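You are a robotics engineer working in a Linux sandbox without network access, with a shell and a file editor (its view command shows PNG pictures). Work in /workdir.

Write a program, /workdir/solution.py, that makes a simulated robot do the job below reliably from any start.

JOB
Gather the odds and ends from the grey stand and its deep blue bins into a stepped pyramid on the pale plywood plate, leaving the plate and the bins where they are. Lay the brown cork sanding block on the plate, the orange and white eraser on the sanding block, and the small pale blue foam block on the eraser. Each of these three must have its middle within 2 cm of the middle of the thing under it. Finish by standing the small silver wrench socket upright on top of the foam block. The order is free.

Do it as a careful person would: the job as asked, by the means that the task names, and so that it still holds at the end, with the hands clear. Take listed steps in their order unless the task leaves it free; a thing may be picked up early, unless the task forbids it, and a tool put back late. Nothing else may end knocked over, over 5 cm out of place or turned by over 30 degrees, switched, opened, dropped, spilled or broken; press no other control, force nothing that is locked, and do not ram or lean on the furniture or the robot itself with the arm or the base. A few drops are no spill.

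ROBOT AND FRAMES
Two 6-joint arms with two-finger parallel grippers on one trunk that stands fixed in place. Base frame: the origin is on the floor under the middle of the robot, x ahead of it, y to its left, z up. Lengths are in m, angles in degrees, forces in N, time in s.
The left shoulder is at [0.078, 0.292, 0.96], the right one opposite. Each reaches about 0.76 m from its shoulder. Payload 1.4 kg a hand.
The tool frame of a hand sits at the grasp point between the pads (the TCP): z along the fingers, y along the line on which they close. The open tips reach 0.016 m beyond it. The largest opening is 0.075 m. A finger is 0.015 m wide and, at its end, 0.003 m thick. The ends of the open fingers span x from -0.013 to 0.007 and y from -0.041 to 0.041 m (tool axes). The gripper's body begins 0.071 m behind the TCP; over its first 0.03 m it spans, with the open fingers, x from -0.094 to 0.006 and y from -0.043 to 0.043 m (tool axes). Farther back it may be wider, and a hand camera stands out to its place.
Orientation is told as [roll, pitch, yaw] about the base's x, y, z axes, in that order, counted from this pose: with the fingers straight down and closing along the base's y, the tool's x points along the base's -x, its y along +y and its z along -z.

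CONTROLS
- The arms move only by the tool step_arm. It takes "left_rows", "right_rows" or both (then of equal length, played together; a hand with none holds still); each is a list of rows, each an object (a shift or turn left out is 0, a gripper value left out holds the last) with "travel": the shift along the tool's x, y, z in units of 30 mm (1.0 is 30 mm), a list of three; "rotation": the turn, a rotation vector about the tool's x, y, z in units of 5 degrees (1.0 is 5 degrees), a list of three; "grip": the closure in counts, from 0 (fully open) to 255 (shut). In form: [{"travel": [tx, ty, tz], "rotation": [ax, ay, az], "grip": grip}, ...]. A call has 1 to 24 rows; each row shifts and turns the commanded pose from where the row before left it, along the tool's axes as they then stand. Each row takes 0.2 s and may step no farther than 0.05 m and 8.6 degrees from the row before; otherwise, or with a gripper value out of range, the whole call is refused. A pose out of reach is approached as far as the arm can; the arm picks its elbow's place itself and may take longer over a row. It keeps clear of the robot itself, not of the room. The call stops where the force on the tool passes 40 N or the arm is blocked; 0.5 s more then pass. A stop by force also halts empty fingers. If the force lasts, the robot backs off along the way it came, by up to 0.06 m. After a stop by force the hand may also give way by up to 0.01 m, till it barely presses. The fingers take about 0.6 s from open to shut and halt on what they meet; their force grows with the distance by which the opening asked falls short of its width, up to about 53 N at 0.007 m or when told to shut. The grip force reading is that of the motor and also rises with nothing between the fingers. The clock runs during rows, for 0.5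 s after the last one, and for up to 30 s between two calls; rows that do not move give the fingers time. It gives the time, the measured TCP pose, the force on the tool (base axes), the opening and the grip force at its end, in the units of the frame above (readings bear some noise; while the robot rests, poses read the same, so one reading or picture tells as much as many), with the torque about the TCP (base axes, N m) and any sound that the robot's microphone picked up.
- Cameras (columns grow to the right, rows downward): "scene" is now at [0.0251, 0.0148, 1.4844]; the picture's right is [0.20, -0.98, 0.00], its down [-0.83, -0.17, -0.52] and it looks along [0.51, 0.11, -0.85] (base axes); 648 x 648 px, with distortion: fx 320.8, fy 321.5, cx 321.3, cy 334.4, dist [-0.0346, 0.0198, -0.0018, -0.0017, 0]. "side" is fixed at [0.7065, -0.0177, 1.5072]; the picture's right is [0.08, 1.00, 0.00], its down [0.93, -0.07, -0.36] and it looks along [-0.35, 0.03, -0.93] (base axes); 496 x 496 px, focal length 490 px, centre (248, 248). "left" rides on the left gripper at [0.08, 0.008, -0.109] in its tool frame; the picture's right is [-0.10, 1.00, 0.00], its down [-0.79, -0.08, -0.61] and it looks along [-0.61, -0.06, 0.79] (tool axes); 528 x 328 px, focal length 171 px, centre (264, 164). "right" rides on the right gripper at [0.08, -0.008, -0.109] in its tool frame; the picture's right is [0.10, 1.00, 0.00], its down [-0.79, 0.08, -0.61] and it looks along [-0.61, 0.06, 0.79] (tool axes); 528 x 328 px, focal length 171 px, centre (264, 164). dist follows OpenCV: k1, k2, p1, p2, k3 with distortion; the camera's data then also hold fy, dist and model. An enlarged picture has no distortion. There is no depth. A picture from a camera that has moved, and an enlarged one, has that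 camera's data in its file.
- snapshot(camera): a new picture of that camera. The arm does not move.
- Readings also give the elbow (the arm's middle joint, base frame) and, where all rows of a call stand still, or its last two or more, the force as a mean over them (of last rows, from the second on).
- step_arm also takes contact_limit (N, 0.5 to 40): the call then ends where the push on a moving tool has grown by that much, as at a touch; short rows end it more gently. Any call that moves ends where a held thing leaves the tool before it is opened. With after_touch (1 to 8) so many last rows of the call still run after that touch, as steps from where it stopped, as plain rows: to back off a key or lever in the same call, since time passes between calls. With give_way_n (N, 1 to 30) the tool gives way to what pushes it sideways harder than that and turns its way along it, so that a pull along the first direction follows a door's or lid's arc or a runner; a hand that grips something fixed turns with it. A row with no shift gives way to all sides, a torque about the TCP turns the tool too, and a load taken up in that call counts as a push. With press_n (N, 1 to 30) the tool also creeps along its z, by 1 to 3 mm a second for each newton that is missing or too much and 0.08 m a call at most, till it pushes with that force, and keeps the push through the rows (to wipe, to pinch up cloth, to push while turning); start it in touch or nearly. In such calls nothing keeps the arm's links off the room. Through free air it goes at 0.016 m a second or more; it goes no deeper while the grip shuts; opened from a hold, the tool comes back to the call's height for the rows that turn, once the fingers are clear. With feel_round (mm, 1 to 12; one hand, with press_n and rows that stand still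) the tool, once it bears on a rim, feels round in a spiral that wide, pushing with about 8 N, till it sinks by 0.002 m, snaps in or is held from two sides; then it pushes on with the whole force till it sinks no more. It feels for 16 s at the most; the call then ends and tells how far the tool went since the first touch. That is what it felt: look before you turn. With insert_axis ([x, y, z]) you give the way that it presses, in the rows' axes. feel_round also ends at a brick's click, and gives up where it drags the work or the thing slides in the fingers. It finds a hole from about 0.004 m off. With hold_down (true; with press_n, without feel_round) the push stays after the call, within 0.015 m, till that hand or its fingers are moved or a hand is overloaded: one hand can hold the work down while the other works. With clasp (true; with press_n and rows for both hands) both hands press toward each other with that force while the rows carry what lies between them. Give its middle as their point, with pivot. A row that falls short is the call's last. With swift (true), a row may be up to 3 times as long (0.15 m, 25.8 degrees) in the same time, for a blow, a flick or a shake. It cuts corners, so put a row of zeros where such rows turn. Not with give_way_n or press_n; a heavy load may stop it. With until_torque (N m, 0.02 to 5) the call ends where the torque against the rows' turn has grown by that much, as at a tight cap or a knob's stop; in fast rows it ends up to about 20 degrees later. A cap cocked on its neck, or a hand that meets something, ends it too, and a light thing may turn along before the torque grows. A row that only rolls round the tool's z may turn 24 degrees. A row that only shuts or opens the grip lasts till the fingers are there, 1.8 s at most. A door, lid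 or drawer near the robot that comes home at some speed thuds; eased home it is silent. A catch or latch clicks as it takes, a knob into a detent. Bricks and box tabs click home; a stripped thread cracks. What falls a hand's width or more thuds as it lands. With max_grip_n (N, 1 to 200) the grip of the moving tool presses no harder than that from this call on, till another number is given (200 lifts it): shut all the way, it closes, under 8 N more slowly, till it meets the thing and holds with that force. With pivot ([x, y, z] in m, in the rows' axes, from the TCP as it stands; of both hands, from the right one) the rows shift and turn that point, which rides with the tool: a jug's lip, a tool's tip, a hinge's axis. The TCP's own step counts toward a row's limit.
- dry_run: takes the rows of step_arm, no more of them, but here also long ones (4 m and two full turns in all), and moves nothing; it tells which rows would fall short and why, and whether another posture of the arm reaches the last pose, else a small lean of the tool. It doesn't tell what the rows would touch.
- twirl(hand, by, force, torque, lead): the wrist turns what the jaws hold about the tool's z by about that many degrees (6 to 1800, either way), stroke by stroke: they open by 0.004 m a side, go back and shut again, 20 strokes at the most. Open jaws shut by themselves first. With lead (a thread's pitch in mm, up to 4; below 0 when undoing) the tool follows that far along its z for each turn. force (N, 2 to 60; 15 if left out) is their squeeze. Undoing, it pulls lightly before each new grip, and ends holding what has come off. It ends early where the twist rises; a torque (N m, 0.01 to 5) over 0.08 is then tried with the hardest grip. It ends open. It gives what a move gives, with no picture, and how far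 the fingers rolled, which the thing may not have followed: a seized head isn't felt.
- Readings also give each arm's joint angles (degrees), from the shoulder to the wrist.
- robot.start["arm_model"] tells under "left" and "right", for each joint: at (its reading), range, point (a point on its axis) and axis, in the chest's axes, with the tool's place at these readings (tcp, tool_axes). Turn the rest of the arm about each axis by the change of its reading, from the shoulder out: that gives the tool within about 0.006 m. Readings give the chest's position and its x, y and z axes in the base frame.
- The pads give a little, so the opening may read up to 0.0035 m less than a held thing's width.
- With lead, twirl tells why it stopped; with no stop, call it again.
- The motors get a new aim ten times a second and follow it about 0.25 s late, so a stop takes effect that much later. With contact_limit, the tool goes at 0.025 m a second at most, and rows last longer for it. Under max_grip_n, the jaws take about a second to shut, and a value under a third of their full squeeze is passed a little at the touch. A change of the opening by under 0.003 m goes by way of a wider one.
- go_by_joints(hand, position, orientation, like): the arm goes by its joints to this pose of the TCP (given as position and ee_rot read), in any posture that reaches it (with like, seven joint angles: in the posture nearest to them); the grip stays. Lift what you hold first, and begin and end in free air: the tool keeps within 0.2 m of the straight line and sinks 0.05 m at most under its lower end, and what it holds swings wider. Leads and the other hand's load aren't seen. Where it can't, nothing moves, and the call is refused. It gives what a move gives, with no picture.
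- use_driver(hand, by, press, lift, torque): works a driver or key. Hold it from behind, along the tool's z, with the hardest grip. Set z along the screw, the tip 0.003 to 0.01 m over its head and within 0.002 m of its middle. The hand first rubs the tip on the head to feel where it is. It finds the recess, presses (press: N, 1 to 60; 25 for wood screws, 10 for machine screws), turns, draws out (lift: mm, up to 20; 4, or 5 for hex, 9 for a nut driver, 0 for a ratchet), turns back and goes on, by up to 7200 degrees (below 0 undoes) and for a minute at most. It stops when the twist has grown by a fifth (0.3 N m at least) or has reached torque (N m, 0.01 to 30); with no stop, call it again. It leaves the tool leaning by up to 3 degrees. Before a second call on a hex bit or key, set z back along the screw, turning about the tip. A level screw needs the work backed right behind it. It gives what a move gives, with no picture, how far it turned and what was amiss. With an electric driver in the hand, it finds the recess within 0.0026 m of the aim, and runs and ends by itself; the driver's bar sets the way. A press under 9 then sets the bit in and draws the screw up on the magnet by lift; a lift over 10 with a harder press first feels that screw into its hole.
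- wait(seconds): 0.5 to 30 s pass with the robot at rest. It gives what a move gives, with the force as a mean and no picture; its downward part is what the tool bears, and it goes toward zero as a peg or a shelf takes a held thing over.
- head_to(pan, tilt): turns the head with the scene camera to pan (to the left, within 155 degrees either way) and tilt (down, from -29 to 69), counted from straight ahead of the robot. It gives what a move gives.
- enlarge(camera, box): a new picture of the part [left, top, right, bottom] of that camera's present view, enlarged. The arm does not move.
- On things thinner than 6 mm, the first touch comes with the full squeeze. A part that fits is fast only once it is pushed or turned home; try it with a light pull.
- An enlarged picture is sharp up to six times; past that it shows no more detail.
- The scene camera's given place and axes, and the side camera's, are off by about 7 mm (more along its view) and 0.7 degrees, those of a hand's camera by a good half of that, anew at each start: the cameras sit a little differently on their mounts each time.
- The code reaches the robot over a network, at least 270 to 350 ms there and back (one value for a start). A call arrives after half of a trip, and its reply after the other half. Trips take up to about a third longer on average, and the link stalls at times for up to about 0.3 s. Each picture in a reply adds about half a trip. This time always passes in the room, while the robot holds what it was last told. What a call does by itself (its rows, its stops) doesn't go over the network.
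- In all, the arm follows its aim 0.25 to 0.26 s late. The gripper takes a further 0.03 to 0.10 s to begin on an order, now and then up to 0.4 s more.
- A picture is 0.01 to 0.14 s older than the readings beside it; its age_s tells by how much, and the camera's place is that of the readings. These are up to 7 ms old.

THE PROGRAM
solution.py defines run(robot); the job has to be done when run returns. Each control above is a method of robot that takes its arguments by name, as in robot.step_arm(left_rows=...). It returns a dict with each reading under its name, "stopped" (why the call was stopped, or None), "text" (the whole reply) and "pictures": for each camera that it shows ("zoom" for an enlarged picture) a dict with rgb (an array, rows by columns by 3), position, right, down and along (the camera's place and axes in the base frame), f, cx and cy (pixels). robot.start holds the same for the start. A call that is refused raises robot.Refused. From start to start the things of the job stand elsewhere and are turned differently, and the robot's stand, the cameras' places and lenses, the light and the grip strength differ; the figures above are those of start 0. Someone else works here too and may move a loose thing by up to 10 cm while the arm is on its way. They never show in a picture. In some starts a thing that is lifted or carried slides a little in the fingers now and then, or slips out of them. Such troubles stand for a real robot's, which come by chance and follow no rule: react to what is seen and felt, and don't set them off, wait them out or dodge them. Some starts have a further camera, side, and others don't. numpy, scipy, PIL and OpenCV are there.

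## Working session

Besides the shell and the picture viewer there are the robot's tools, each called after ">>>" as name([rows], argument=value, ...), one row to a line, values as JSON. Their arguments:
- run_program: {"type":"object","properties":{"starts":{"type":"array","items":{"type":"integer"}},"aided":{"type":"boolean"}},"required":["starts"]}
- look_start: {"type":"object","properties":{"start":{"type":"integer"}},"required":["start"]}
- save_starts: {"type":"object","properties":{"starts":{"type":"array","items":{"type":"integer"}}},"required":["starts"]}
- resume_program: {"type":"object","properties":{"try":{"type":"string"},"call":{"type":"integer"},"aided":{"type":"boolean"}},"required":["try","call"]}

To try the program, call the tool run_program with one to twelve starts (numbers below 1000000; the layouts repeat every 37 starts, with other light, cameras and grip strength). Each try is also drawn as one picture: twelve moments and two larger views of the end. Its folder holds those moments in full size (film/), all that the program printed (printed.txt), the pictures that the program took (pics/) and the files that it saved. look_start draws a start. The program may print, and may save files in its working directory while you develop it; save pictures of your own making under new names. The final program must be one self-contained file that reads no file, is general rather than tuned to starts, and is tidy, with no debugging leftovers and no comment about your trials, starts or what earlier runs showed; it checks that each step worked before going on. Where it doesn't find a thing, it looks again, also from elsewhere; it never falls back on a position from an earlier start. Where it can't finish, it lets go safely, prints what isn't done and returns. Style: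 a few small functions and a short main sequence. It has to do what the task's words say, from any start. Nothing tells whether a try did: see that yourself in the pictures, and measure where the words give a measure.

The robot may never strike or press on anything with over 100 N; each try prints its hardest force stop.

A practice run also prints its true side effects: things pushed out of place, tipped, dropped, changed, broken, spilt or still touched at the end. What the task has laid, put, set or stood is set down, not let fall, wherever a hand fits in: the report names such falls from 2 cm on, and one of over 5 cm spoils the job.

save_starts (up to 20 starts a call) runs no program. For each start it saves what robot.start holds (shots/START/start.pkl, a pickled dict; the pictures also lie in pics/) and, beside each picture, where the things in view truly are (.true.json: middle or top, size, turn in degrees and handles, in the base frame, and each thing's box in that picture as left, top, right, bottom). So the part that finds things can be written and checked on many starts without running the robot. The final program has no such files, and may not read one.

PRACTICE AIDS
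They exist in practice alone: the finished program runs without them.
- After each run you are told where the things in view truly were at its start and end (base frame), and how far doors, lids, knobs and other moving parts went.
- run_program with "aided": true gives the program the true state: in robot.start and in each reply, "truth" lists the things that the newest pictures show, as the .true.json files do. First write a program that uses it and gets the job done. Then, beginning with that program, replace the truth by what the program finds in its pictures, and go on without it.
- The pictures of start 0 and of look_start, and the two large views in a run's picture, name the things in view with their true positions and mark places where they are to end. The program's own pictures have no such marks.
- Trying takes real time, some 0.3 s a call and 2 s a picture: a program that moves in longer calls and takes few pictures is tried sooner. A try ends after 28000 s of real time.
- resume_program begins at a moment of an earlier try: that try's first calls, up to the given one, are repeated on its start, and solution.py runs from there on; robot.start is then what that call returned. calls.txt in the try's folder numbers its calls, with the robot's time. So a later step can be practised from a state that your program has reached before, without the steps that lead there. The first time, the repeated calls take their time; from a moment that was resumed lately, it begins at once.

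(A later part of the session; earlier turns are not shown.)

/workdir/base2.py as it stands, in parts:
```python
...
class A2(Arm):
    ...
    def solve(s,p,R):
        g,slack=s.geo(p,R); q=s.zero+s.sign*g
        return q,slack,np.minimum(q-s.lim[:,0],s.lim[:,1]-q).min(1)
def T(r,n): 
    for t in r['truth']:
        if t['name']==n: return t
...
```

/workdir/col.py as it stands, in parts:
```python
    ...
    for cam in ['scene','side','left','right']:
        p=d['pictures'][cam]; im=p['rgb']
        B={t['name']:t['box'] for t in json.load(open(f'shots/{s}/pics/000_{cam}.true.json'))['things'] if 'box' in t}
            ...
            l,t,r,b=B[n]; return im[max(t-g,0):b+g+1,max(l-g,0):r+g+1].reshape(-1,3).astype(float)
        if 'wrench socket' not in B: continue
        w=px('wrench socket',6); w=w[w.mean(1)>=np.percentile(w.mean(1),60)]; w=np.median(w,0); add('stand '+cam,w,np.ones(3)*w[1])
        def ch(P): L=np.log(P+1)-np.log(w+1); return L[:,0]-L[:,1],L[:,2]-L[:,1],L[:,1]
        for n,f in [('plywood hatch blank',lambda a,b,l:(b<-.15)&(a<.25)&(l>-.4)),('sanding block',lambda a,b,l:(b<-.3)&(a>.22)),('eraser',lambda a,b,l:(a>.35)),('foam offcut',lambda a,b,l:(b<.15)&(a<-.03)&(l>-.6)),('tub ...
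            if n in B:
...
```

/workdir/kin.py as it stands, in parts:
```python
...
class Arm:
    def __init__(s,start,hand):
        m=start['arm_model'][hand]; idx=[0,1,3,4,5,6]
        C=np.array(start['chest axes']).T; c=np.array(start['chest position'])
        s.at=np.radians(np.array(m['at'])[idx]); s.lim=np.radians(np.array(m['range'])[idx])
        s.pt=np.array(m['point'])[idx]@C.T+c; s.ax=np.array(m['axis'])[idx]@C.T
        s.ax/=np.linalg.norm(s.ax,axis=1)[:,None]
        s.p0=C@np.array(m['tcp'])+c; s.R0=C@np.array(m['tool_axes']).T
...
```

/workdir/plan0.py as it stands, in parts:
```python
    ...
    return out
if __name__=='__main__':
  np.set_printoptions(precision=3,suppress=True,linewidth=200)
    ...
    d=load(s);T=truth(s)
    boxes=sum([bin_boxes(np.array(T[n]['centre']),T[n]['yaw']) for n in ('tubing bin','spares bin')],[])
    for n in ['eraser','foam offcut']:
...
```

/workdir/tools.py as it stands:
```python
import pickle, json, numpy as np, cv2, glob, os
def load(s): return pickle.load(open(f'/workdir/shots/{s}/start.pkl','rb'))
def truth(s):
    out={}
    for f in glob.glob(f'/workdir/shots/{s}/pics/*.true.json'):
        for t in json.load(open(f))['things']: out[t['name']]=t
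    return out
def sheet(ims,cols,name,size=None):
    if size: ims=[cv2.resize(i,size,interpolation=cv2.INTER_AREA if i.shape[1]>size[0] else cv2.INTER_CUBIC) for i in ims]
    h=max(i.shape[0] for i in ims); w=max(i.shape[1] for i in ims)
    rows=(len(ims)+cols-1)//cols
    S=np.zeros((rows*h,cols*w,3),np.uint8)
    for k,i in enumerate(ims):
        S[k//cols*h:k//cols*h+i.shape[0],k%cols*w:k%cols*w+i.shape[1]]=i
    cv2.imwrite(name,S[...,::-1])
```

```bash
mkdir -p /workdir/src; cd /workdir; cat > src/a_base.py <<'E'
"""Stack cork block, eraser, foam block and wrench socket on the plywood plate.

The head camera surveys the stand. The hand cameras then guide every grip and every
set-down, and the same pictures calibrate the arms, whose readings are off by degrees.
"""
import itertools

import cv2
import numpy as np
from scipy.spatial.transform import Rotation

UP = np.array([0.0, 0.0, 1.0])
FINGERS_DOWN = np.diag([-1.0, 1.0, -1.0])
STAND_TOP = 0.600
BIN_FLOOR = 0.004
WIDEST = 0.075
PADS = np.array([-0.003, 0.0, 0.016])  # middle between the fingertips, tool frame

SIZES = {"plate": (0.160, 0.090, 0.012), "block": (0.110, 0.062, 0.030),
         "eraser": (0.062, 0.022, 0.012), "foam": (0.035, 0.025, 0.022),
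         "socket": (0.0185, 0.0185, 0.028), "bin": (0.235, 0.150, 0.125)}
ROUNDING = {"plate": 0.0, "block": 0.003, "eraser": 0.001, "foam": 0.0005, "bin": 0.002}
STACK = ["plate", "block", "eraser", "foam", "socket"]

# A bin's walls as (low corner, high corner); its low front wall is at +x.
BIN_WALLS = [((-0.1175, -0.075, -0.0625), (0.1175, -0.072, 0.0625)),
             ((-0.1175, 0.072, -0.0625), (0.1175, 0.075, 0.0625)),
             ((-0.1175, -0.075, -0.0625), (-0.1145, 0.075, 0.0625)),
             ((-0.1175, -0.075, 0.0500), (-0.1090, 0.075, 0.0600)),
             ((0.1135, -0.075, -0.0625), (0.1175, 0.075, 0.0))]


class Trouble(Exception):
    """A step did not work out."""


# ---------------------------------------------------------------- geometry

def turn(vector):
    return Rotation.from_rotvec(vector).as_matrix()


def turn_vector(matrix):
    return Rotation.from_matrix(matrix).as_rotvec()


def about(axis, degrees):
    """Rotation, or rotations, about the x (0), y (1) or z (2) axis."""
    return turn(np.multiply.outer(np.radians(degrees), np.eye(3)[axis]))


def unit(v):
    return v / np.maximum(np.linalg.norm(v, axis=-1, keepdims=True), 1e-12)


def pose_of(position, axes):
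    """The 4 x 4 matrix, or matrices, of a pose."""
    position, axes = np.asarray(position, float), np.asarray(axes, float)
    pose = np.zeros(np.broadcast_shapes(position.shape[:-1], axes.shape[:-2]) + (4, 4))
    pose[..., :3, :3], pose[..., :3, 3], pose[..., 3, 3] = axes, position, 1.0
    return pose


def apply(pose, points):
    return np.asarray(points) @ np.swapaxes(pose[..., :3, :3], -1, -2) + pose[..., None, :3, 3]


def nudged(pose, twist):
    """The pose shifted by twist[:3] and turned about its own origin by twist[3:]."""
    return pose_of(pose[:3, 3] + twist[:3], turn(twist[3:]) @ pose[:3, :3])


def raised(pose, height):
    return pose_of(pose[..., :3, 3] + height * UP, pose[..., :3, :3])


def twist_between(a, b):
    return np.r_[b[:3, 3] - a[:3, 3], turn_vector(b[:3, :3] @ a[:3, :3].T)]


def lever(arm):
    """Turns a twist about one point into the same motion told about a point `arm` away."""
    matrix = np.eye(6)
    matrix[:3, 3:] = np.cross(np.eye(3), arm).T
    return matrix


def spread(shift, height, tilt, yaw):
    """Standard deviations of a twist from metres and degrees."""
    return np.r_[shift, shift, height, np.radians([tilt, tilt, yaw])]


def grid(*axes):
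    return np.array(list(itertools.product(*axes)), float)


def points_along(a, b, spacing=0.005):
    return np.linspace(a, b, int(np.linalg.norm(np.subtract(b, a)) / spacing) + 2)


def hidden_by(boxes, eye, points):
    """Which points lie behind or inside one of the boxes, each (pose, half size)."""
    hidden = np.zeros(len(points), bool)
    for pose, half in boxes:
        start = (eye - pose[:3, 3]) @ pose[:3, :3]
        way = (points - eye) @ pose[:3, :3] + 1e-12
        a, b = (-half - start) / way, (half - start) / way
        enter, leave = np.minimum(a, b).max(1), np.maximum(a, b).min(1)
        hidden |= (enter < leave) & (enter < 1) & (leave > 0)
    return hidden


class Thing:
    """A box of known size or, for the socket, a tube. The pose is that of its middle."""

    def __init__(self, kind, pose):
        self.kind, self.pose = kind, pose
        self.half = np.array(SIZES[kind]) / 2

    @property
    def middle(self):
        return self.pose[:3, 3]

    @property
    def yaw(self):
        long_axis = 0 if abs(self.pose[2, 0]) < 0.7 else 1
        return np.degrees(np.arctan2(self.pose[1, long_axis], self.pose[0, long_axis]))

    def extent(self, way):
        """How far it reaches from its middle in a direction."""
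        local = np.abs(way @ self.pose[:3, :3])
        if self.kind == "socket":
            return self.half[0] * np.hypot(local[0], local[1]) + self.half[2] * local[2]
        return local @ self.half

    @property
    def top(self):
        return self.middle[2] + self.extent(UP)

    @property
    def foot(self):
        return self.middle[2] - self.extent(UP)

    def covers(self, point, margin=0.0):
        """Whether it is over or under the point."""
        offset = np.r_[point[:2] - self.middle[:2], 0.0]
        return bool(np.all(np.abs(offset @ self.pose[:3, :3]) < self.half + margin))

    def boxes(self, grow=0.0):
        if self.kind != "bin":
            return [(self.pose, self.half + grow)]
        return [(self.pose @ pose_of(np.add(low, high) / 2, np.eye(3)), np.subtract(high, low) / 2 + grow)
                for low, high in BIN_WALLS]

    def outline(self, eye):
        """Short pieces (n x 2 x 3) of the edges seen from eye, and which are on the silhouette."""
        local_eye = (eye - self.middle) @ self.pose[:3, :3]
        edges = self.tube_edges(local_eye) if self.kind == "socket" else self.box_edges(local_eye)
        pieces, outer = [], []
        for a, b, silhouette in edges:
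            cuts = np.linspace(a, b, int(np.clip(np.linalg.norm(b - a) / 0.012, 1, 6)) + 1)
            pieces += list(zip(cuts, cuts[1:]))
            outer += [silhouette] * (len(cuts) - 1)
        return apply(self.pose, np.array(pieces)), np.array(outer)

    def box_edges(self, eye):
        radius = ROUNDING[self.kind]
        for along, signs in itertools.product(range(3), grid((-1, 1), (-1, 1))):
            normals = np.eye(3)[[(along + 1) % 3, (along + 2) % 3]] * signs[:, None]
            middle, way = normals.sum(0) * (self.half - radius), np.eye(3)[along]
            facing = normals @ (eye - middle) > 0
            if self.kind == "bin" and normals[:, 2].sum() > 0:
                facing[:] = True
                middle[2] *= normals[:, 0].sum() <= 0
            if facing.any() and not (facing.all() and self.kind == "block"):
                out = normals.sum(0) if facing.all() else np.cross(way, eye - middle)
                middle = middle + radius * unit(out) * np.sign(out @ normals.sum(0))
                reach = way * (self.half - radius - 0.001)
                yield middle - reach, middle + reach, not facing.all()

    def tube_edges(self, eye):
        radius, end = self.half[0], UP * self.half[2] * np.sign(eye[2])
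        ring = about(2, np.degrees(np.arctan2(eye[1], eye[0])) + np.arange(-90, 271, 30))[:, :, 0]
        end_in_view = abs(eye[2]) - self.half[2] > 0.2 * np.linalg.norm(eye)
        for k, (a, b) in enumerate(zip(ring, ring[1:])):
            a, b = 1.02 * radius * a, 1.02 * radius * b
            if k < 6:
                yield a - end, b - end, True
            if k < 6 or end_in_view:
                yield a + end, b + end, k >= 6 or not end_in_view
            if end_in_view:
                yield 0.76 * a + end, 0.76 * b + end, False
        for side in ring[[0, 6]] * radius:
            yield side - 0.9 * end, side + 0.9 * end, True
E
cat > src/b_view.py <<'E'


# ---------------------------------------------------------------- pictures

def ramp(value, zero, one):
    return np.clip((value - zero) / (one - zero), 0.0, 1.0)


def sample(image, pixels):
    """Bilinear samples of an image; NaN outside it."""
    flat = np.asarray(pixels, np.float32).reshape(-1, 2)
    padded = np.vstack([flat, np.zeros((-len(flat) % 512 + 512, 2), np.float32)]).reshape(-1, 512, 2)
    values = cv2.remap(image, padded, None, cv2.INTER_LINEAR, borderValue=(np.nan,) * 4)
    return values.reshape((-1,) + image.shape[2:])[:len(flat)].reshape(np.shape(pixels)[:-1] + image.shape[2:])


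def mean_of_known(values, axis, least):
    """Mean that skips NaN; NaN itself where fewer than `least` values are known."""
    known = np.isfinite(values).sum(axis)
    return np.where(known >= least, np.nansum(values, axis) / np.maximum(known, 1), np.nan)


class View:
    """One picture with the best known pose of its camera (x right, y down, z ahead)."""

    def __init__(self, picture, pose, white, masked=None):
        self.pose = pose
        self.focal = np.array([picture["f"], picture.get("fy", picture["f"])])
        self.centre = np.array([picture["cx"], picture["cy"]]) - 0.5
        self.rgb = np.asarray(picture["rgb"], np.float32)
        self.masked = np.zeros(self.rgb.shape[:2], bool) if masked is None else masked
        self.balance(white)

    def balance(self, white):
        rgb = self.rgb / np.float32(white)
        grey = rgb.mean(2, keepdims=True)
        self.shades = cv2.GaussianBlur(np.dstack([grey, 2 * (rgb - grey)]), (0, 0), 0.6)
        self.shades[self.masked] = np.nan
        self.logs = np.log(cv2.GaussianBlur(rgb, (0, 0), 1.0) + 1)
        self.logs[self.masked] = np.nan
        self.maps = {}

    @property
    def eye(self):
        return self.pose[:3, 3]

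    def pixels(self, points):
        local = (points - self.eye) @ self.pose[:3, :3]
        return local[..., :2] / np.maximum(local[..., 2:], 1e-4) * self.focal + self.centre

    def rays(self, pixels):
        flat = (pixels - self.centre) / self.focal
        return np.concatenate([flat, np.ones_like(flat[..., :1])], -1) @ self.pose[:3, :3].T

    def at_height(self, pixels, height):
        rays = self.rays(pixels)
        return self.eye + rays * (height - self.eye[2]) / rays[..., 2:]

    def scale(self, point):
        """Pixels per metre at a point."""
        return self.focal[0] / max((point - self.eye) @ self.pose[:3, 2], 0.02)

    def likeness(self, kind):
        """For each pixel, how much its colour is that of this kind of thing (0 to 1)."""
        if kind not in self.maps:
            red, blue = (self.logs[..., k] - self.logs[..., 1] for k in (0, 2))
            light = self.logs[..., 1]
            self.maps[kind] = np.float32({
                "plate": lambda: ramp(blue, -0.08, -0.16) * ramp(red, 0.21, 0.15),
                "block": lambda: ramp(blue, -0.18, -0.3) * ramp(red, 0.13, 0.2) * ramp(red, 0.52, 0.4),
                "eraser": lambda: ramp(red, 0.3, 0.42),
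                "foam": lambda: ramp(red, -0.03, -0.07) * ramp(blue, 0.26, 0.14) * ramp(blue, -0.12, -0.04),
                "bin": lambda: ramp(red, -0.04, -0.12) * ramp(blue, 0.15, 0.27) * ramp(blue, 1.15, 0.95),
                "stand": lambda: ramp(np.hypot(red, blue), 0.16, 0.08) * ramp(light, 3.6, 4.0),
                "socket": lambda: -light}[kind]())
        return self.maps[kind]


def colour_marks(view, thing, boxes):
    """Pixels that should show the thing's own colour, and pixels that should not."""
    pieces, outer = thing.outline(view.eye)
    if thing.kind == "socket":
        end = thing.half[2] * np.sign((view.eye - thing.middle) @ thing.pose[:3, 2])
        ring = about(2, np.arange(0, 360, 20))[:, :, 0]
        inside = apply(thing.pose, np.vstack([0.002 * ring, 0.005 * ring]) + end * UP)
        outside = apply(thing.pose, np.vstack([0.0085 * ring, 0.012 * ring]) + end * UP)
    else:
        faces = grid(*[(-0.8, -0.5, -0.17, 0.17, 0.5, 0.8, -1, 1)] * 3)
        faces = faces[(np.abs(faces) == 1).sum(1) == 1]
        normals = np.trunc(faces) @ thing.pose[:3, :3].T
        inside = apply(thing.pose, faces * thing.half)
        keep = (unit(view.eye - inside) * normals).sum(1) > 0.25
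        if thing.kind == "eraser":
            keep &= faces[:, 0] < 0.2
        inside = inside[keep]
        a, b = pieces[outer, 0], pieces[outer, 1]
        out = unit(np.cross(b - a, view.eye - a))
        out *= np.sign(((a - thing.middle) * out).sum(1, keepdims=True))
        gap = 2.0 / view.scale(thing.middle)
        outside = np.vstack([a + part * (b - a) + away * out for part, away in ((0.25, gap + 0.001), (0.75, gap + 0.004))])
        if thing.kind == "eraser":
            outside = np.vstack([outside, apply(thing.pose, grid((0.55, 0.8), (-0.6, 0, 0.6), (0,)) * thing.half)])
    return [view.pixels(points[~hidden_by(boxes, view.eye, points)]) for points in (inside, outside)]


def colour_match(view, thing, boxes, reach):
    """Slides the thing over the picture by up to `reach` metres. Gives (contrast, best shift)."""
    inside, outside = colour_marks(view, thing, boxes)
    if min(len(inside), len(outside)) < 6:
        return 0.0, np.zeros(3)
    likeness, best = view.likeness(thing.kind), np.zeros(2)
    scale = view.scale(thing.middle)
    reach = min(reach * scale, 120.0)
    for size, step in ((reach, max(1.0, 0.25 * thing.half.min() * scale, reach / 24)), (None, 0.7)):
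        size = size if size is not None else min(reach, 0.25 * thing.half.min() * scale + 1)
        steps = np.arange(-int(size / step), int(size / step) + 1) * step
        shifts = best + grid(steps, steps)
        a, b = (mean_of_known(sample(likeness, marks + shifts[:, None]), 1, max(6, 0.25 * len(marks)))
                for marks in (inside, outside))
        contrast = np.nan_to_num(a - b)
        index = np.argmax(contrast - 0.08 * (shifts ** 2).sum(1) / (reach + 3) ** 2)
        best = shifts[index]
    return contrast[index], view.pose[:3, :2] @ best / scale


def edge_profiles(view, thing, boxes, offsets):
    """Edge strength across each visible piece of the outline, and how a twist moves each piece."""
    pieces, _ = thing.outline(view.eye)
    middles = pieces.mean(1)
    ends = view.pixels(pieces)
    way = ends[:, 1] - ends[:, 0]
    length = np.linalg.norm(way, axis=1)
    across = unit(way)[:, ::-1] * (1, -1)
    marks = ends[:, None, 0] + np.linspace(0.08, 0.92, 7)[:, None] * way[:, None]
    steps = np.r_[offsets[0] - np.array([1.0, 0.5]), offsets, offsets[-1] + np.array([0.5, 1.0])]
    shades = mean_of_known(sample(view.shades, marks[:, None] + steps[:, None, None] * across[:, None, None]), 2, 4)
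    step = np.linalg.norm(shades[:, 4:] - shades[:, :-4], axis=2) / (np.nan_to_num(shades[..., 0]).max(1)[:, None] + 25)
    seen = np.isfinite(step[:, np.abs(offsets) <= 1]).all(1) & (length > 1.5) & ~hidden_by(boxes, view.eye, middles)
    seen &= (middles - view.eye) @ view.pose[:3, 2] > 0.02
    shift = np.stack([((view.pixels(middles + 1e-5 * e) - view.pixels(middles)) * across).sum(1) * 1e5 for e in np.eye(3)], 1)
    motion = np.hstack([shift, np.cross(middles - thing.middle, shift)])
    step = np.nan_to_num(step[seen])
    return step / (step + 0.15), motion[seen], ends[seen]


def edge_fit(view, thing, boxes, prior, start):
    """Fits the outline to the picture's edges, beginning at the twist `start`.

    prior is the covariance of the twist. Gives the twist, the information that the
    picture adds, and the mean edge strength."""
    twist, inverse = start.copy(), np.linalg.inv(prior)
    information, strength = np.zeros((6, 6)), 0.0
    scale = view.scale(thing.middle)
    blur = np.hypot(0.45, scale * (0.002 if thing.kind == "bin" else 0.0006))
    chance = np.random.default_rng(0)
    for width in (2.5 + 0.003 * scale, 1.5 + 0.001 * scale, 1.5 + 0.0005 * scale):
        offsets = np.arange(-np.ceil(2 * width), np.ceil(2 * width) + 1) / 2
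        profiles, motion, _ = edge_profiles(view, Thing(thing.kind, nudged(thing.pose, twist)), boxes, offsets)
        if len(profiles) < 4:
            return start, np.zeros((6, 6)), 0.0
        rows, change = np.arange(len(profiles)), np.zeros(6)
        doubt = np.linalg.inv(inverse + 4 * motion.T @ motion / (len(motion) * width ** 2))
        for size in (1.0, 0.5, 0.25, 0.12):
            tries = change + size * np.vstack([np.zeros(6), chance.normal(size=(500, 6)) @ np.linalg.cholesky(doubt).T])
            cells = np.round(2 * (tries @ motion.T - offsets[0])).astype(int)
            score = np.where((cells >= 0) & (cells < len(offsets)), profiles[rows, np.clip(cells, 0, len(offsets) - 1)], 0)
            total = tries + twist
            change = tries[np.argmax(score.sum(1) - 0.12 * ((total @ inverse) * total).sum(1))]
        peaks, heights = nearest_peaks(profiles, offsets, motion @ change)
        for _ in range(4):
            weights = ramp(heights, 0.15, 0.5) / blur ** 2 / (1 + ((peaks - motion @ change) / (1.5 * blur)) ** 2)
            information = motion.T @ (motion * weights[:, None])
            change = np.linalg.solve(inverse + information, motion.T @ (weights * peaks) - inverse @ twist)
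        twist = twist + change
        strength = np.mean(heights * (np.abs(peaks - motion @ change) < 2 * blur))
    return twist, information / 2, strength


def nearest_peaks(profiles, offsets, expected):
    """Place and height of the strongest peak of each profile near where it is expected."""
    before, here, after = profiles[:, :-2], profiles[:, 1:-1], profiles[:, 2:]
    is_peak = (here >= before) & (here > after) & (before > 0) & (after > 0)
    nearness = np.exp(-0.5 * ((offsets[1:-1] - expected[:, None]) / 1.5) ** 2)
    at = np.arange(len(profiles)), np.argmax(here * is_peak * nearness, 1)
    part = 0.5 * (after[at] - before[at]) / np.maximum(2 * here[at] - before[at] - after[at], 1e-6)
    return offsets[1:-1][at[1]] + 0.5 * np.clip(part, -0.5, 0.5), here[at] * is_peak[at]


def line_planes(view):
    """Normals of the planes through the eye and the picture's straight edges, and their lengths."""
    grey = np.uint8(255 * (view.rgb.mean(2) / 255) ** 0.6)
    found = cv2.createLineSegmentDetector().detect(grey)[0]
    ends = np.zeros((0, 2, 2)) if found is None else found.reshape(-1, 2, 2).astype(float)
    lengths = np.linalg.norm(ends[:, 1] - ends[:, 0], axis=1)
    keep = (lengths > 15) & np.isfinite(sample(view.shades, ends.mean(1))[:, 0])
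    rays = view.rays(ends[keep])
    return unit(np.cross(rays[:, 0], rays[:, 1])), lengths[keep]


def level_fit(view, ways, prior):
    """The small turn of the camera that lines the straight edges up with the given directions."""
    normals, lengths = line_planes(view)
    if len(normals) < 4:
        return np.zeros(3), np.zeros((3, 3))
    inverse = np.linalg.inv(prior)
    tries = grid(*[np.linspace(-3, 3, 17)] * 3) @ np.linalg.cholesky(prior).T
    misses = np.abs(np.einsum("tij,nj,wi->tnw", turn(tries), normals, ways, optimize=True)).min(2)
    votes = np.exp(-(misses / 0.012) ** 2) @ np.minimum(lengths, 80)
    angle = tries[np.argmax(votes - 12 * ((tries @ inverse) * tries).sum(1))]
    blur = np.hypot(0.005, 0.6 / lengths)
    for _ in range(8):
        turned = normals @ turn(angle).T
        way = ways[np.abs(turned @ ways.T).argmin(1)]
        miss, motion = (turned * way).sum(1), np.cross(turned, way)
        weights = (np.abs(miss) < 0.04) / blur ** 2 / (1 + (miss / blur) ** 2) ** 2
        information = motion.T @ (motion * weights[:, None])
        angle = angle - np.linalg.solve(inverse + information, motion.T @ (weights * miss) + inverse @ angle)
    return angle, information / 2
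E
cat > t1.py <<'E'
import pickle,sys
exec(open('src/a_base.py').read()+open('src/b_view.py').read())
from tools import sheet,load
from kin import Arm
np.set_printoptions(precision=1,suppress=True,linewidth=200)
NM={'plywood hatch blank':'plate','sanding block':'block','eraser':'eraser','foam offcut':'foam','wrench socket':'socket','tubing bin':'bin','spares bin':'bin'}
def true_things(tr):
    out={}
    for t in tr:
        if t['name'] in NM:
            k=NM[t['name']]; out[t['name']]=Thing(k,pose_of(t['centre'],about(2,t['yaw']-90 if k=='bin' else t['yaw'])))
    return out
def campose(p):
    u,s,v=np.linalg.svd(np.array([p['right'],p['down'],p['along']]).T); return pose_of(p['position'],u@v)
def draw(im,view,thing,boxes,k=1,c=(0,255,0)):
    _,_,ends=edge_profiles(view,thing,boxes,np.arange(-4,5)/2)
    for e in ends: cv2.polylines(im,[np.round(((e+.5)*k-.5)*16).astype(np.int32)],False,c,1,cv2.LINE_AA,4)
if __name__=='__main__':
  import tools
  out=[];ims=[]
  for s in [1,2,7,10,13]:
    L=pickle.load(open(f'runs/006_start{s}/log.pkl','rb')); st=L[0][1]
    TH=true_things(tools.truth(s).values()); room=TH['eraser'].yaw
    for tag,v in L:
        if tag!='hand': continue
        h,n,r,sn=v; p=sn['pictures'][h]
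        g=cv2.GaussianBlur(p['rgb'].astype(np.float32),(0,0),1)
        m=np.zeros((328,528),np.uint8); cv2.fillPoly(m,[np.array([[205,125],[228,125],[228,215],[295,215],[295,125],[325,125],[425,230],[380,328],[150,328],[100,230]])],1)
        P=g[m==0]; l=np.log(P+1); ok=(np.abs(l[:,0]-l[:,1])<.1)&(np.abs(l[:,2]-l[:,1]-.04)<.1)&(P[:,1]>100); w=np.median(P[ok]/P[ok][:,1:2],0)
        V=View(p,campose(p),w,m>0); P0=V.pose.copy()
        ways=np.vstack([about(2,room).T,about(2,TH['plywood hatch blank'].yaw).T[:2]])
        C=np.diag(spread(.012,.012,2.5,2.5)**2)
        def upd(H,tw,info):
            global C
            S=H@C@H.T; V.pose=nudged(V.pose,C@H.T@np.linalg.solve(S,tw)); C=C-C@H.T@info@np.linalg.inv(np.eye(len(S))+S@info)@H@C
        a,info=level_fit(V,ways,C[3:,3:]); upd(np.eye(6)[3:],a,info)
        rep=[]
        order=[n]+[k for k in TH if k!=n] if 'socket' not in n else list(sorted(TH,key=lambda k:['plate','block','eraser','foam','socket','bin'].index(TH[k].kind)))
        order=[k for k in order if TH[k].kind!='bin']+[k for k in order if TH[k].kind=='bin']
        for k in order:
            t=TH[k]; boxes=[b for kk,o in TH.items() if kk!=k for b in o.boxes(0.001)]
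            H=-lever(t.middle-V.eye); S=H@C@H.T+np.diag(spread(.0004,.0003,.1,.4)**2)
            if t.kind!='bin':
                c,sh=colour_match(V,t,boxes,3*np.sqrt(np.linalg.eigvalsh(S[:3,:3]).max()))
                if c<0.3: continue
            else: c,sh=0,np.zeros(3)
            tw,info,e=edge_fit(V,t,boxes,S,np.r_[sh,0,0,0])
            if e>0.25:
                H_=H; S0=H@C@H.T
                V.pose=nudged(V.pose,C@H.T@np.linalg.solve(S,tw)); C=C-C@H.T@info@np.linalg.inv(np.eye(6)+S@info)@H@C
            rep.append(f'{t.kind}:{c:.2f}/{e:.2f}')
        im=p['rgb'].copy()
        for k,t in TH.items(): draw(im,V,t,[b for kk,o in TH.items() if kk!=k for b in o.boxes(0.001)])
        ims.append(im)
        tw=twist_between(P0,V.pose); sd=np.sqrt(np.diag(C))
        print(s,h[0],n[:6],tw[:3]*1000,np.degrees(tw[3:]),sd[:3]*1000,*rep)
        out.append((s,h,r,P0,V.pose,C,st))
  pickle.dump(out,open('cal.pkl','wb'))
  sheet(ims[::4][:12],3,'pics/a.png')
E
time python3 t1.py
```

```text
1 l plywoo [ 6.7  8.7 -3.4] [ 2.7  1.8 -0.2] [0.9 1.  0.6] plate:0.78/0.65 socket:1.23/0.49 bin:0.00/0.49 bin:0.00/0.57
1 l eraser [ 8.8 -0.6  1.8] [ 1.2  2.3 -0.3] [1.1 1.  1.1] eraser:1.00/0.81 block:0.94/0.71 plate:1.00/0.50 socket:0.93/0.39 bin:0.00/0.73 bin:0.00/0.00
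1 l plywoo [ 5.   1.6 -2.1] [ 3.2  2.1 -0.1] [1.2 0.8 0.9] plate:1.00/0.50 block:0.96/0.71 socket:0.74/0.42 bin:0.00/0.52 bin:0.00/0.00
1 r plywoo [ 3.7 -2.9 -1.5] [-0.6  1.7 -2.8] [0.8 1.1 0.7] plate:0.95/0.58 block:0.87/0.69 socket:0.74/0.37 bin:0.00/0.45 bin:0.00/0.72
1 r sandin [-14.1   6.4  -1.3] [-0.1  2.4 -4.8] [1.1 1.1 1.6] block:0.84/0.47 plate:1.00/0.36 bin:0.00/0.59 bin:0.00/0.27
1 r wrench [ 5.2 -5.9  0.1] [ 0.8  0.3 -2.4] [2.1 2.1 1.8] block:1.00/0.56 socket:0.74/0.30 bin:0.00/0.00 bin:0.00/0.00
1 r plywoo [13.1 -6.9 -4.7] [-1.5  1.9 -3.3] [1.8 1.4 1.3] plate:0.75/0.64 bin:0.00/0.24 bin:0.00/0.29
1 r wrench [-3.5 -7.7 -4.7] [-0.3  1.7 -3.4] [1.3 0.9 1.6] plate:1.00/0.34 block:0.95/0.59 socket:1.18/0.43 bin:0.00/0.00 bin:0.00/0.58
2 l eraser [ 9.  11.   0.9] [ 2.3  4.7 -0.1] [1.2 1.4 1.3] eraser:1.00/0.77 bin:0.00/0.71 bin:0.00/0.63
2 l foam o [ 3.3  8.2 -2.4] [ 1.9  5.2 -0.5] [0.8 1.1 1. ] foam:0.89/0.64 block:0.89/0.73 plate:1.00/0.61 bin:0.00/0.71 bin:0.00/0.52
2 l plywoo [ 9.7 18.6 -3.8] [ 4.3  4.3 -0.6] [0.8 0.9 0.8] plate:0.89/0.53 block:0.91/0.73 socket:0.56/0.46 bin:0.00/0.45 bin:0.00/0.68
2 r plywoo [-2.9  3.9 -3.7] [ 1.1 -2.7 -0.5] [1.2 1.2 1. ] plate:1.00/0.69 block:1.00/0.75 bin:0.00/0.54 bin:0.00/0.46
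2 r sandin [-13.8   5.9   0.5] [ 1.  -2.3 -0.1] [1.1 1.  1.2] block:0.87/0.66 bin:0.00/0.00 bin:0.00/0.35
2 r wrench [-1.8  5.2 -1.1] [ 1.5 -2.4 -0.4] [0.9 0.9 1.1] plate:0.98/0.69 block:0.97/0.75 socket:0.79/0.52 bin:0.00/0.40 bin:0.00/0.45
2 r plywoo [-0.   1.8  1.1] [ 1.2 -2.5 -0.6] [1.8 1.1 1. ] plate:1.00/0.69 bin:0.00/0.00 bin:0.00/0.41
2 r wrench [-9.  -2.5  1.3] [ 1.2 -1.9 -0.1] [1.  0.6 0.8] plate:1.00/0.66 block:1.00/0.72 socket:0.85/0.65 bin:0.00/0.71 bin:0.00/0.38
7 r plywoo [-10.5   2.8  -6.8] [ 1.1 -3.8 -2. ] [0.7 1.  0.7] plate:1.00/0.58 block:1.00/0.72 socket:0.54/0.57 bin:0.00/0.48 bin:0.00/0.50
7 r sandin [-10.1  -0.6   1.3] [-1.1 -2.6 -1.8] [1.  0.7 1. ] block:0.92/0.72 plate:0.99/0.52 socket:0.68/0.69 bin:0.00/0.00 bin:0.00/0.50
7 r wrench [-1.8  3.3 -5.5] [-1.1 -3.4 -2.2] [0.8 1.2 1.1] plate:1.00/0.65 socket:1.04/0.51 bin:0.00/0.48 bin:0.00/0.79
7 r eraser [-3.5  6.2 -6.5] [ 2.  -2.6 -2.1] [1.1 1.3 1.2] eraser:0.91/0.65 bin:0.00/0.77 bin:0.00/0.74
7 r foam o [-14.    1.1  -6.2] [ 1. -3. -2.] [0.9 0.9 1. ] foam:0.74/0.48 eraser:0.94/0.38 bin:0.00/0.76 bin:0.00/0.66
7 r plywoo [-3.3  6.  -5.2] [ 0.2 -3.5 -1.9] [0.7 0.7 0.7] plate:1.00/0.56 block:0.97/0.73 socket:0.77/0.54 bin:0.00/0.45 bin:0.00/0.46
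7 r wrench [-9.1  4.3 -5.6] [ 0.4 -4.  -1.8] [0.6 1.  1. ] plate:1.00/0.61 block:1.00/0.71 socket:0.94/0.52 bin:0.00/0.59 bin:0.00/0.65
10 l plywoo [ 0.1  2.7 10.9] [-0.2  1.8  1.8] [1.2 1.  0.9] plate:1.00/0.67 block:1.00/0.69 bin:0.00/0.50 bin:0.00/0.44
10 l sandin [-6.  13.5  1.3] [0.  3.5 0.8] [1.6 1.3 1.3] block:0.81/0.39 socket:0.96/0.39 bin:0.00/0.00 bin:0.00/0.00
10 l eraser [ 1.6  5.9 12.3] [-0.8  2.1  1.7] [1.4 1.3 1.1] eraser:1.00/0.80 plate:0.98/0.51 bin:0.00/0.74 bin:0.00/0.53
10 l plywoo [-4.2 10.6  9.5] [0.1 2.2 1.6] [1.  1.  0.9] plate:1.00/0.28 block:0.87/0.69 socket:0.64/0.39 bin:0.00/0.66 bin:0.00/0.45
10 r plywoo [ 13.4 -13.5   2.9] [-5.1  3.1 -2.7] [0.8 0.9 0.9] plate:0.98/0.54 block:0.98/0.69 socket:0.79/0.44 bin:0.00/0.72 bin:0.00/0.49
10 r wrench [ 8.9 -8.4  3. ] [-3.   3.6 -2.2] [1.6 1.3 2.3] plate:0.97/0.19 block:1.00/0.70 socket:0.79/0.51 bin:0.00/0.00 bin:0.00/0.29
10 r plywoo [ 12.3 -18.6 -11.7] [-4.6  3.4 -2.3] [1.8 2.  1.3] plate:0.59/0.39 block:0.75/0.72 socket:0.62/0.43 bin:0.00/0.00 bin:0.00/0.37
10 r wrench [ 8.2 -8.8  3.9] [-3.   3.6 -2.2] [1.5 1.3 2.1] plate:0.99/0.18 block:1.00/0.70 socket:0.81/0.45 bin:0.00/0.00 bin:0.00/0.32
13 l plywoo [-1.8 -4.6 -2.2] [ 2.1 -1.3 -0.8] [0.9 0.8 0.7] plate:1.00/0.60 block:1.00/0.67 bin:0.00/0.35 bin:0.00/0.35
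13 l sandin [-5.8  1.3  3.6] [ 2.5 -1.9  0.3] [1.3 1.  1.2] block:0.91/0.72 socket:0.83/0.58 bin:0.00/0.00 bin:0.00/0.00
13 l wrench [ 4.9  5.4 12.3] [ 2.  -2.5 -0.7] [2.7 2.  4.3] socket:0.78/0.48 bin:0.00/0.00 bin:0.00/0.00
13 l eraser [-0.9 -6.4 -1.8] [ 2.5 -0.6 -0.8] [1.3 1.  1.2] eraser:0.82/0.67 plate:1.00/0.61 bin:0.00/0.74 bin:0.00/0.68
13 l foam o [-2.3 -2.   7.2] [ 2.3 -1.1 -0.9] [1.4 0.9 1.1] foam:0.88/0.70 block:0.85/0.72 eraser:1.00/0.59 bin:0.00/0.74 bin:0.00/0.78
13 l plywoo [-11.6  11.2  19.8] [ 3.2 -3.   2.6] [2.  1.8 2.2] plate:0.99/0.53 block:0.83/0.51 socket:0.60/0.31 bin:0.00/0.33 bin:0.00/0.52
13 l wrench [-4.   1.5  2.7] [ 1.8 -3.  -1. ] [1.4 2.  1.7] plate:1.00/0.70 block:1.00/0.72 socket:0.85/0.59 bin:0.00/0.00 bin:0.00/0.00
13 r plywoo [ 3.1  2.4 -5.2] [ 0.  -1.6  1.4] [1.  1.  0.8] plate:0.98/0.65 block:1.00/0.71 bin:0.00/0.63 bin:0.00/0.44
13 r sandin [ 3.5  0.9 -1.2] [-0.1 -2.1  1.5] [0.9 0.8 0.9] block:0.99/0.71 plate:0.90/0.69 bin:0.00/0.61 bin:0.00/0.63
13 r wrench [-0.1 -8.5 -3.5] [ 1.5 -1.1  2.8] [0.9 1.1 1.3] plate:0.94/0.65 block:0.87/0.66 socket:0.67/0.30 bin:0.00/0.35 bin:0.00/0.56
13 r plywoo [-5.8 -2.2 -3. ] [ 1.2 -0.7  1.7] [1.2 1.1 0.9] plate:1.00/0.71 block:0.89/0.71 socket:0.70/0.51 bin:0.00/0.46 bin:0.00/0.41
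13 r wrench [ 3.5  4.2 -6. ] [ 1.2 -1.7  1.2] [0.9 1.1 1.4] plate:1.00/0.61 block:1.00/0.69 socket:0.73/0.63 bin:0.00/0.49 bin:0.00/0.00
real	0m8.005s
user	0m11.393s
sys	0m0.318s
```

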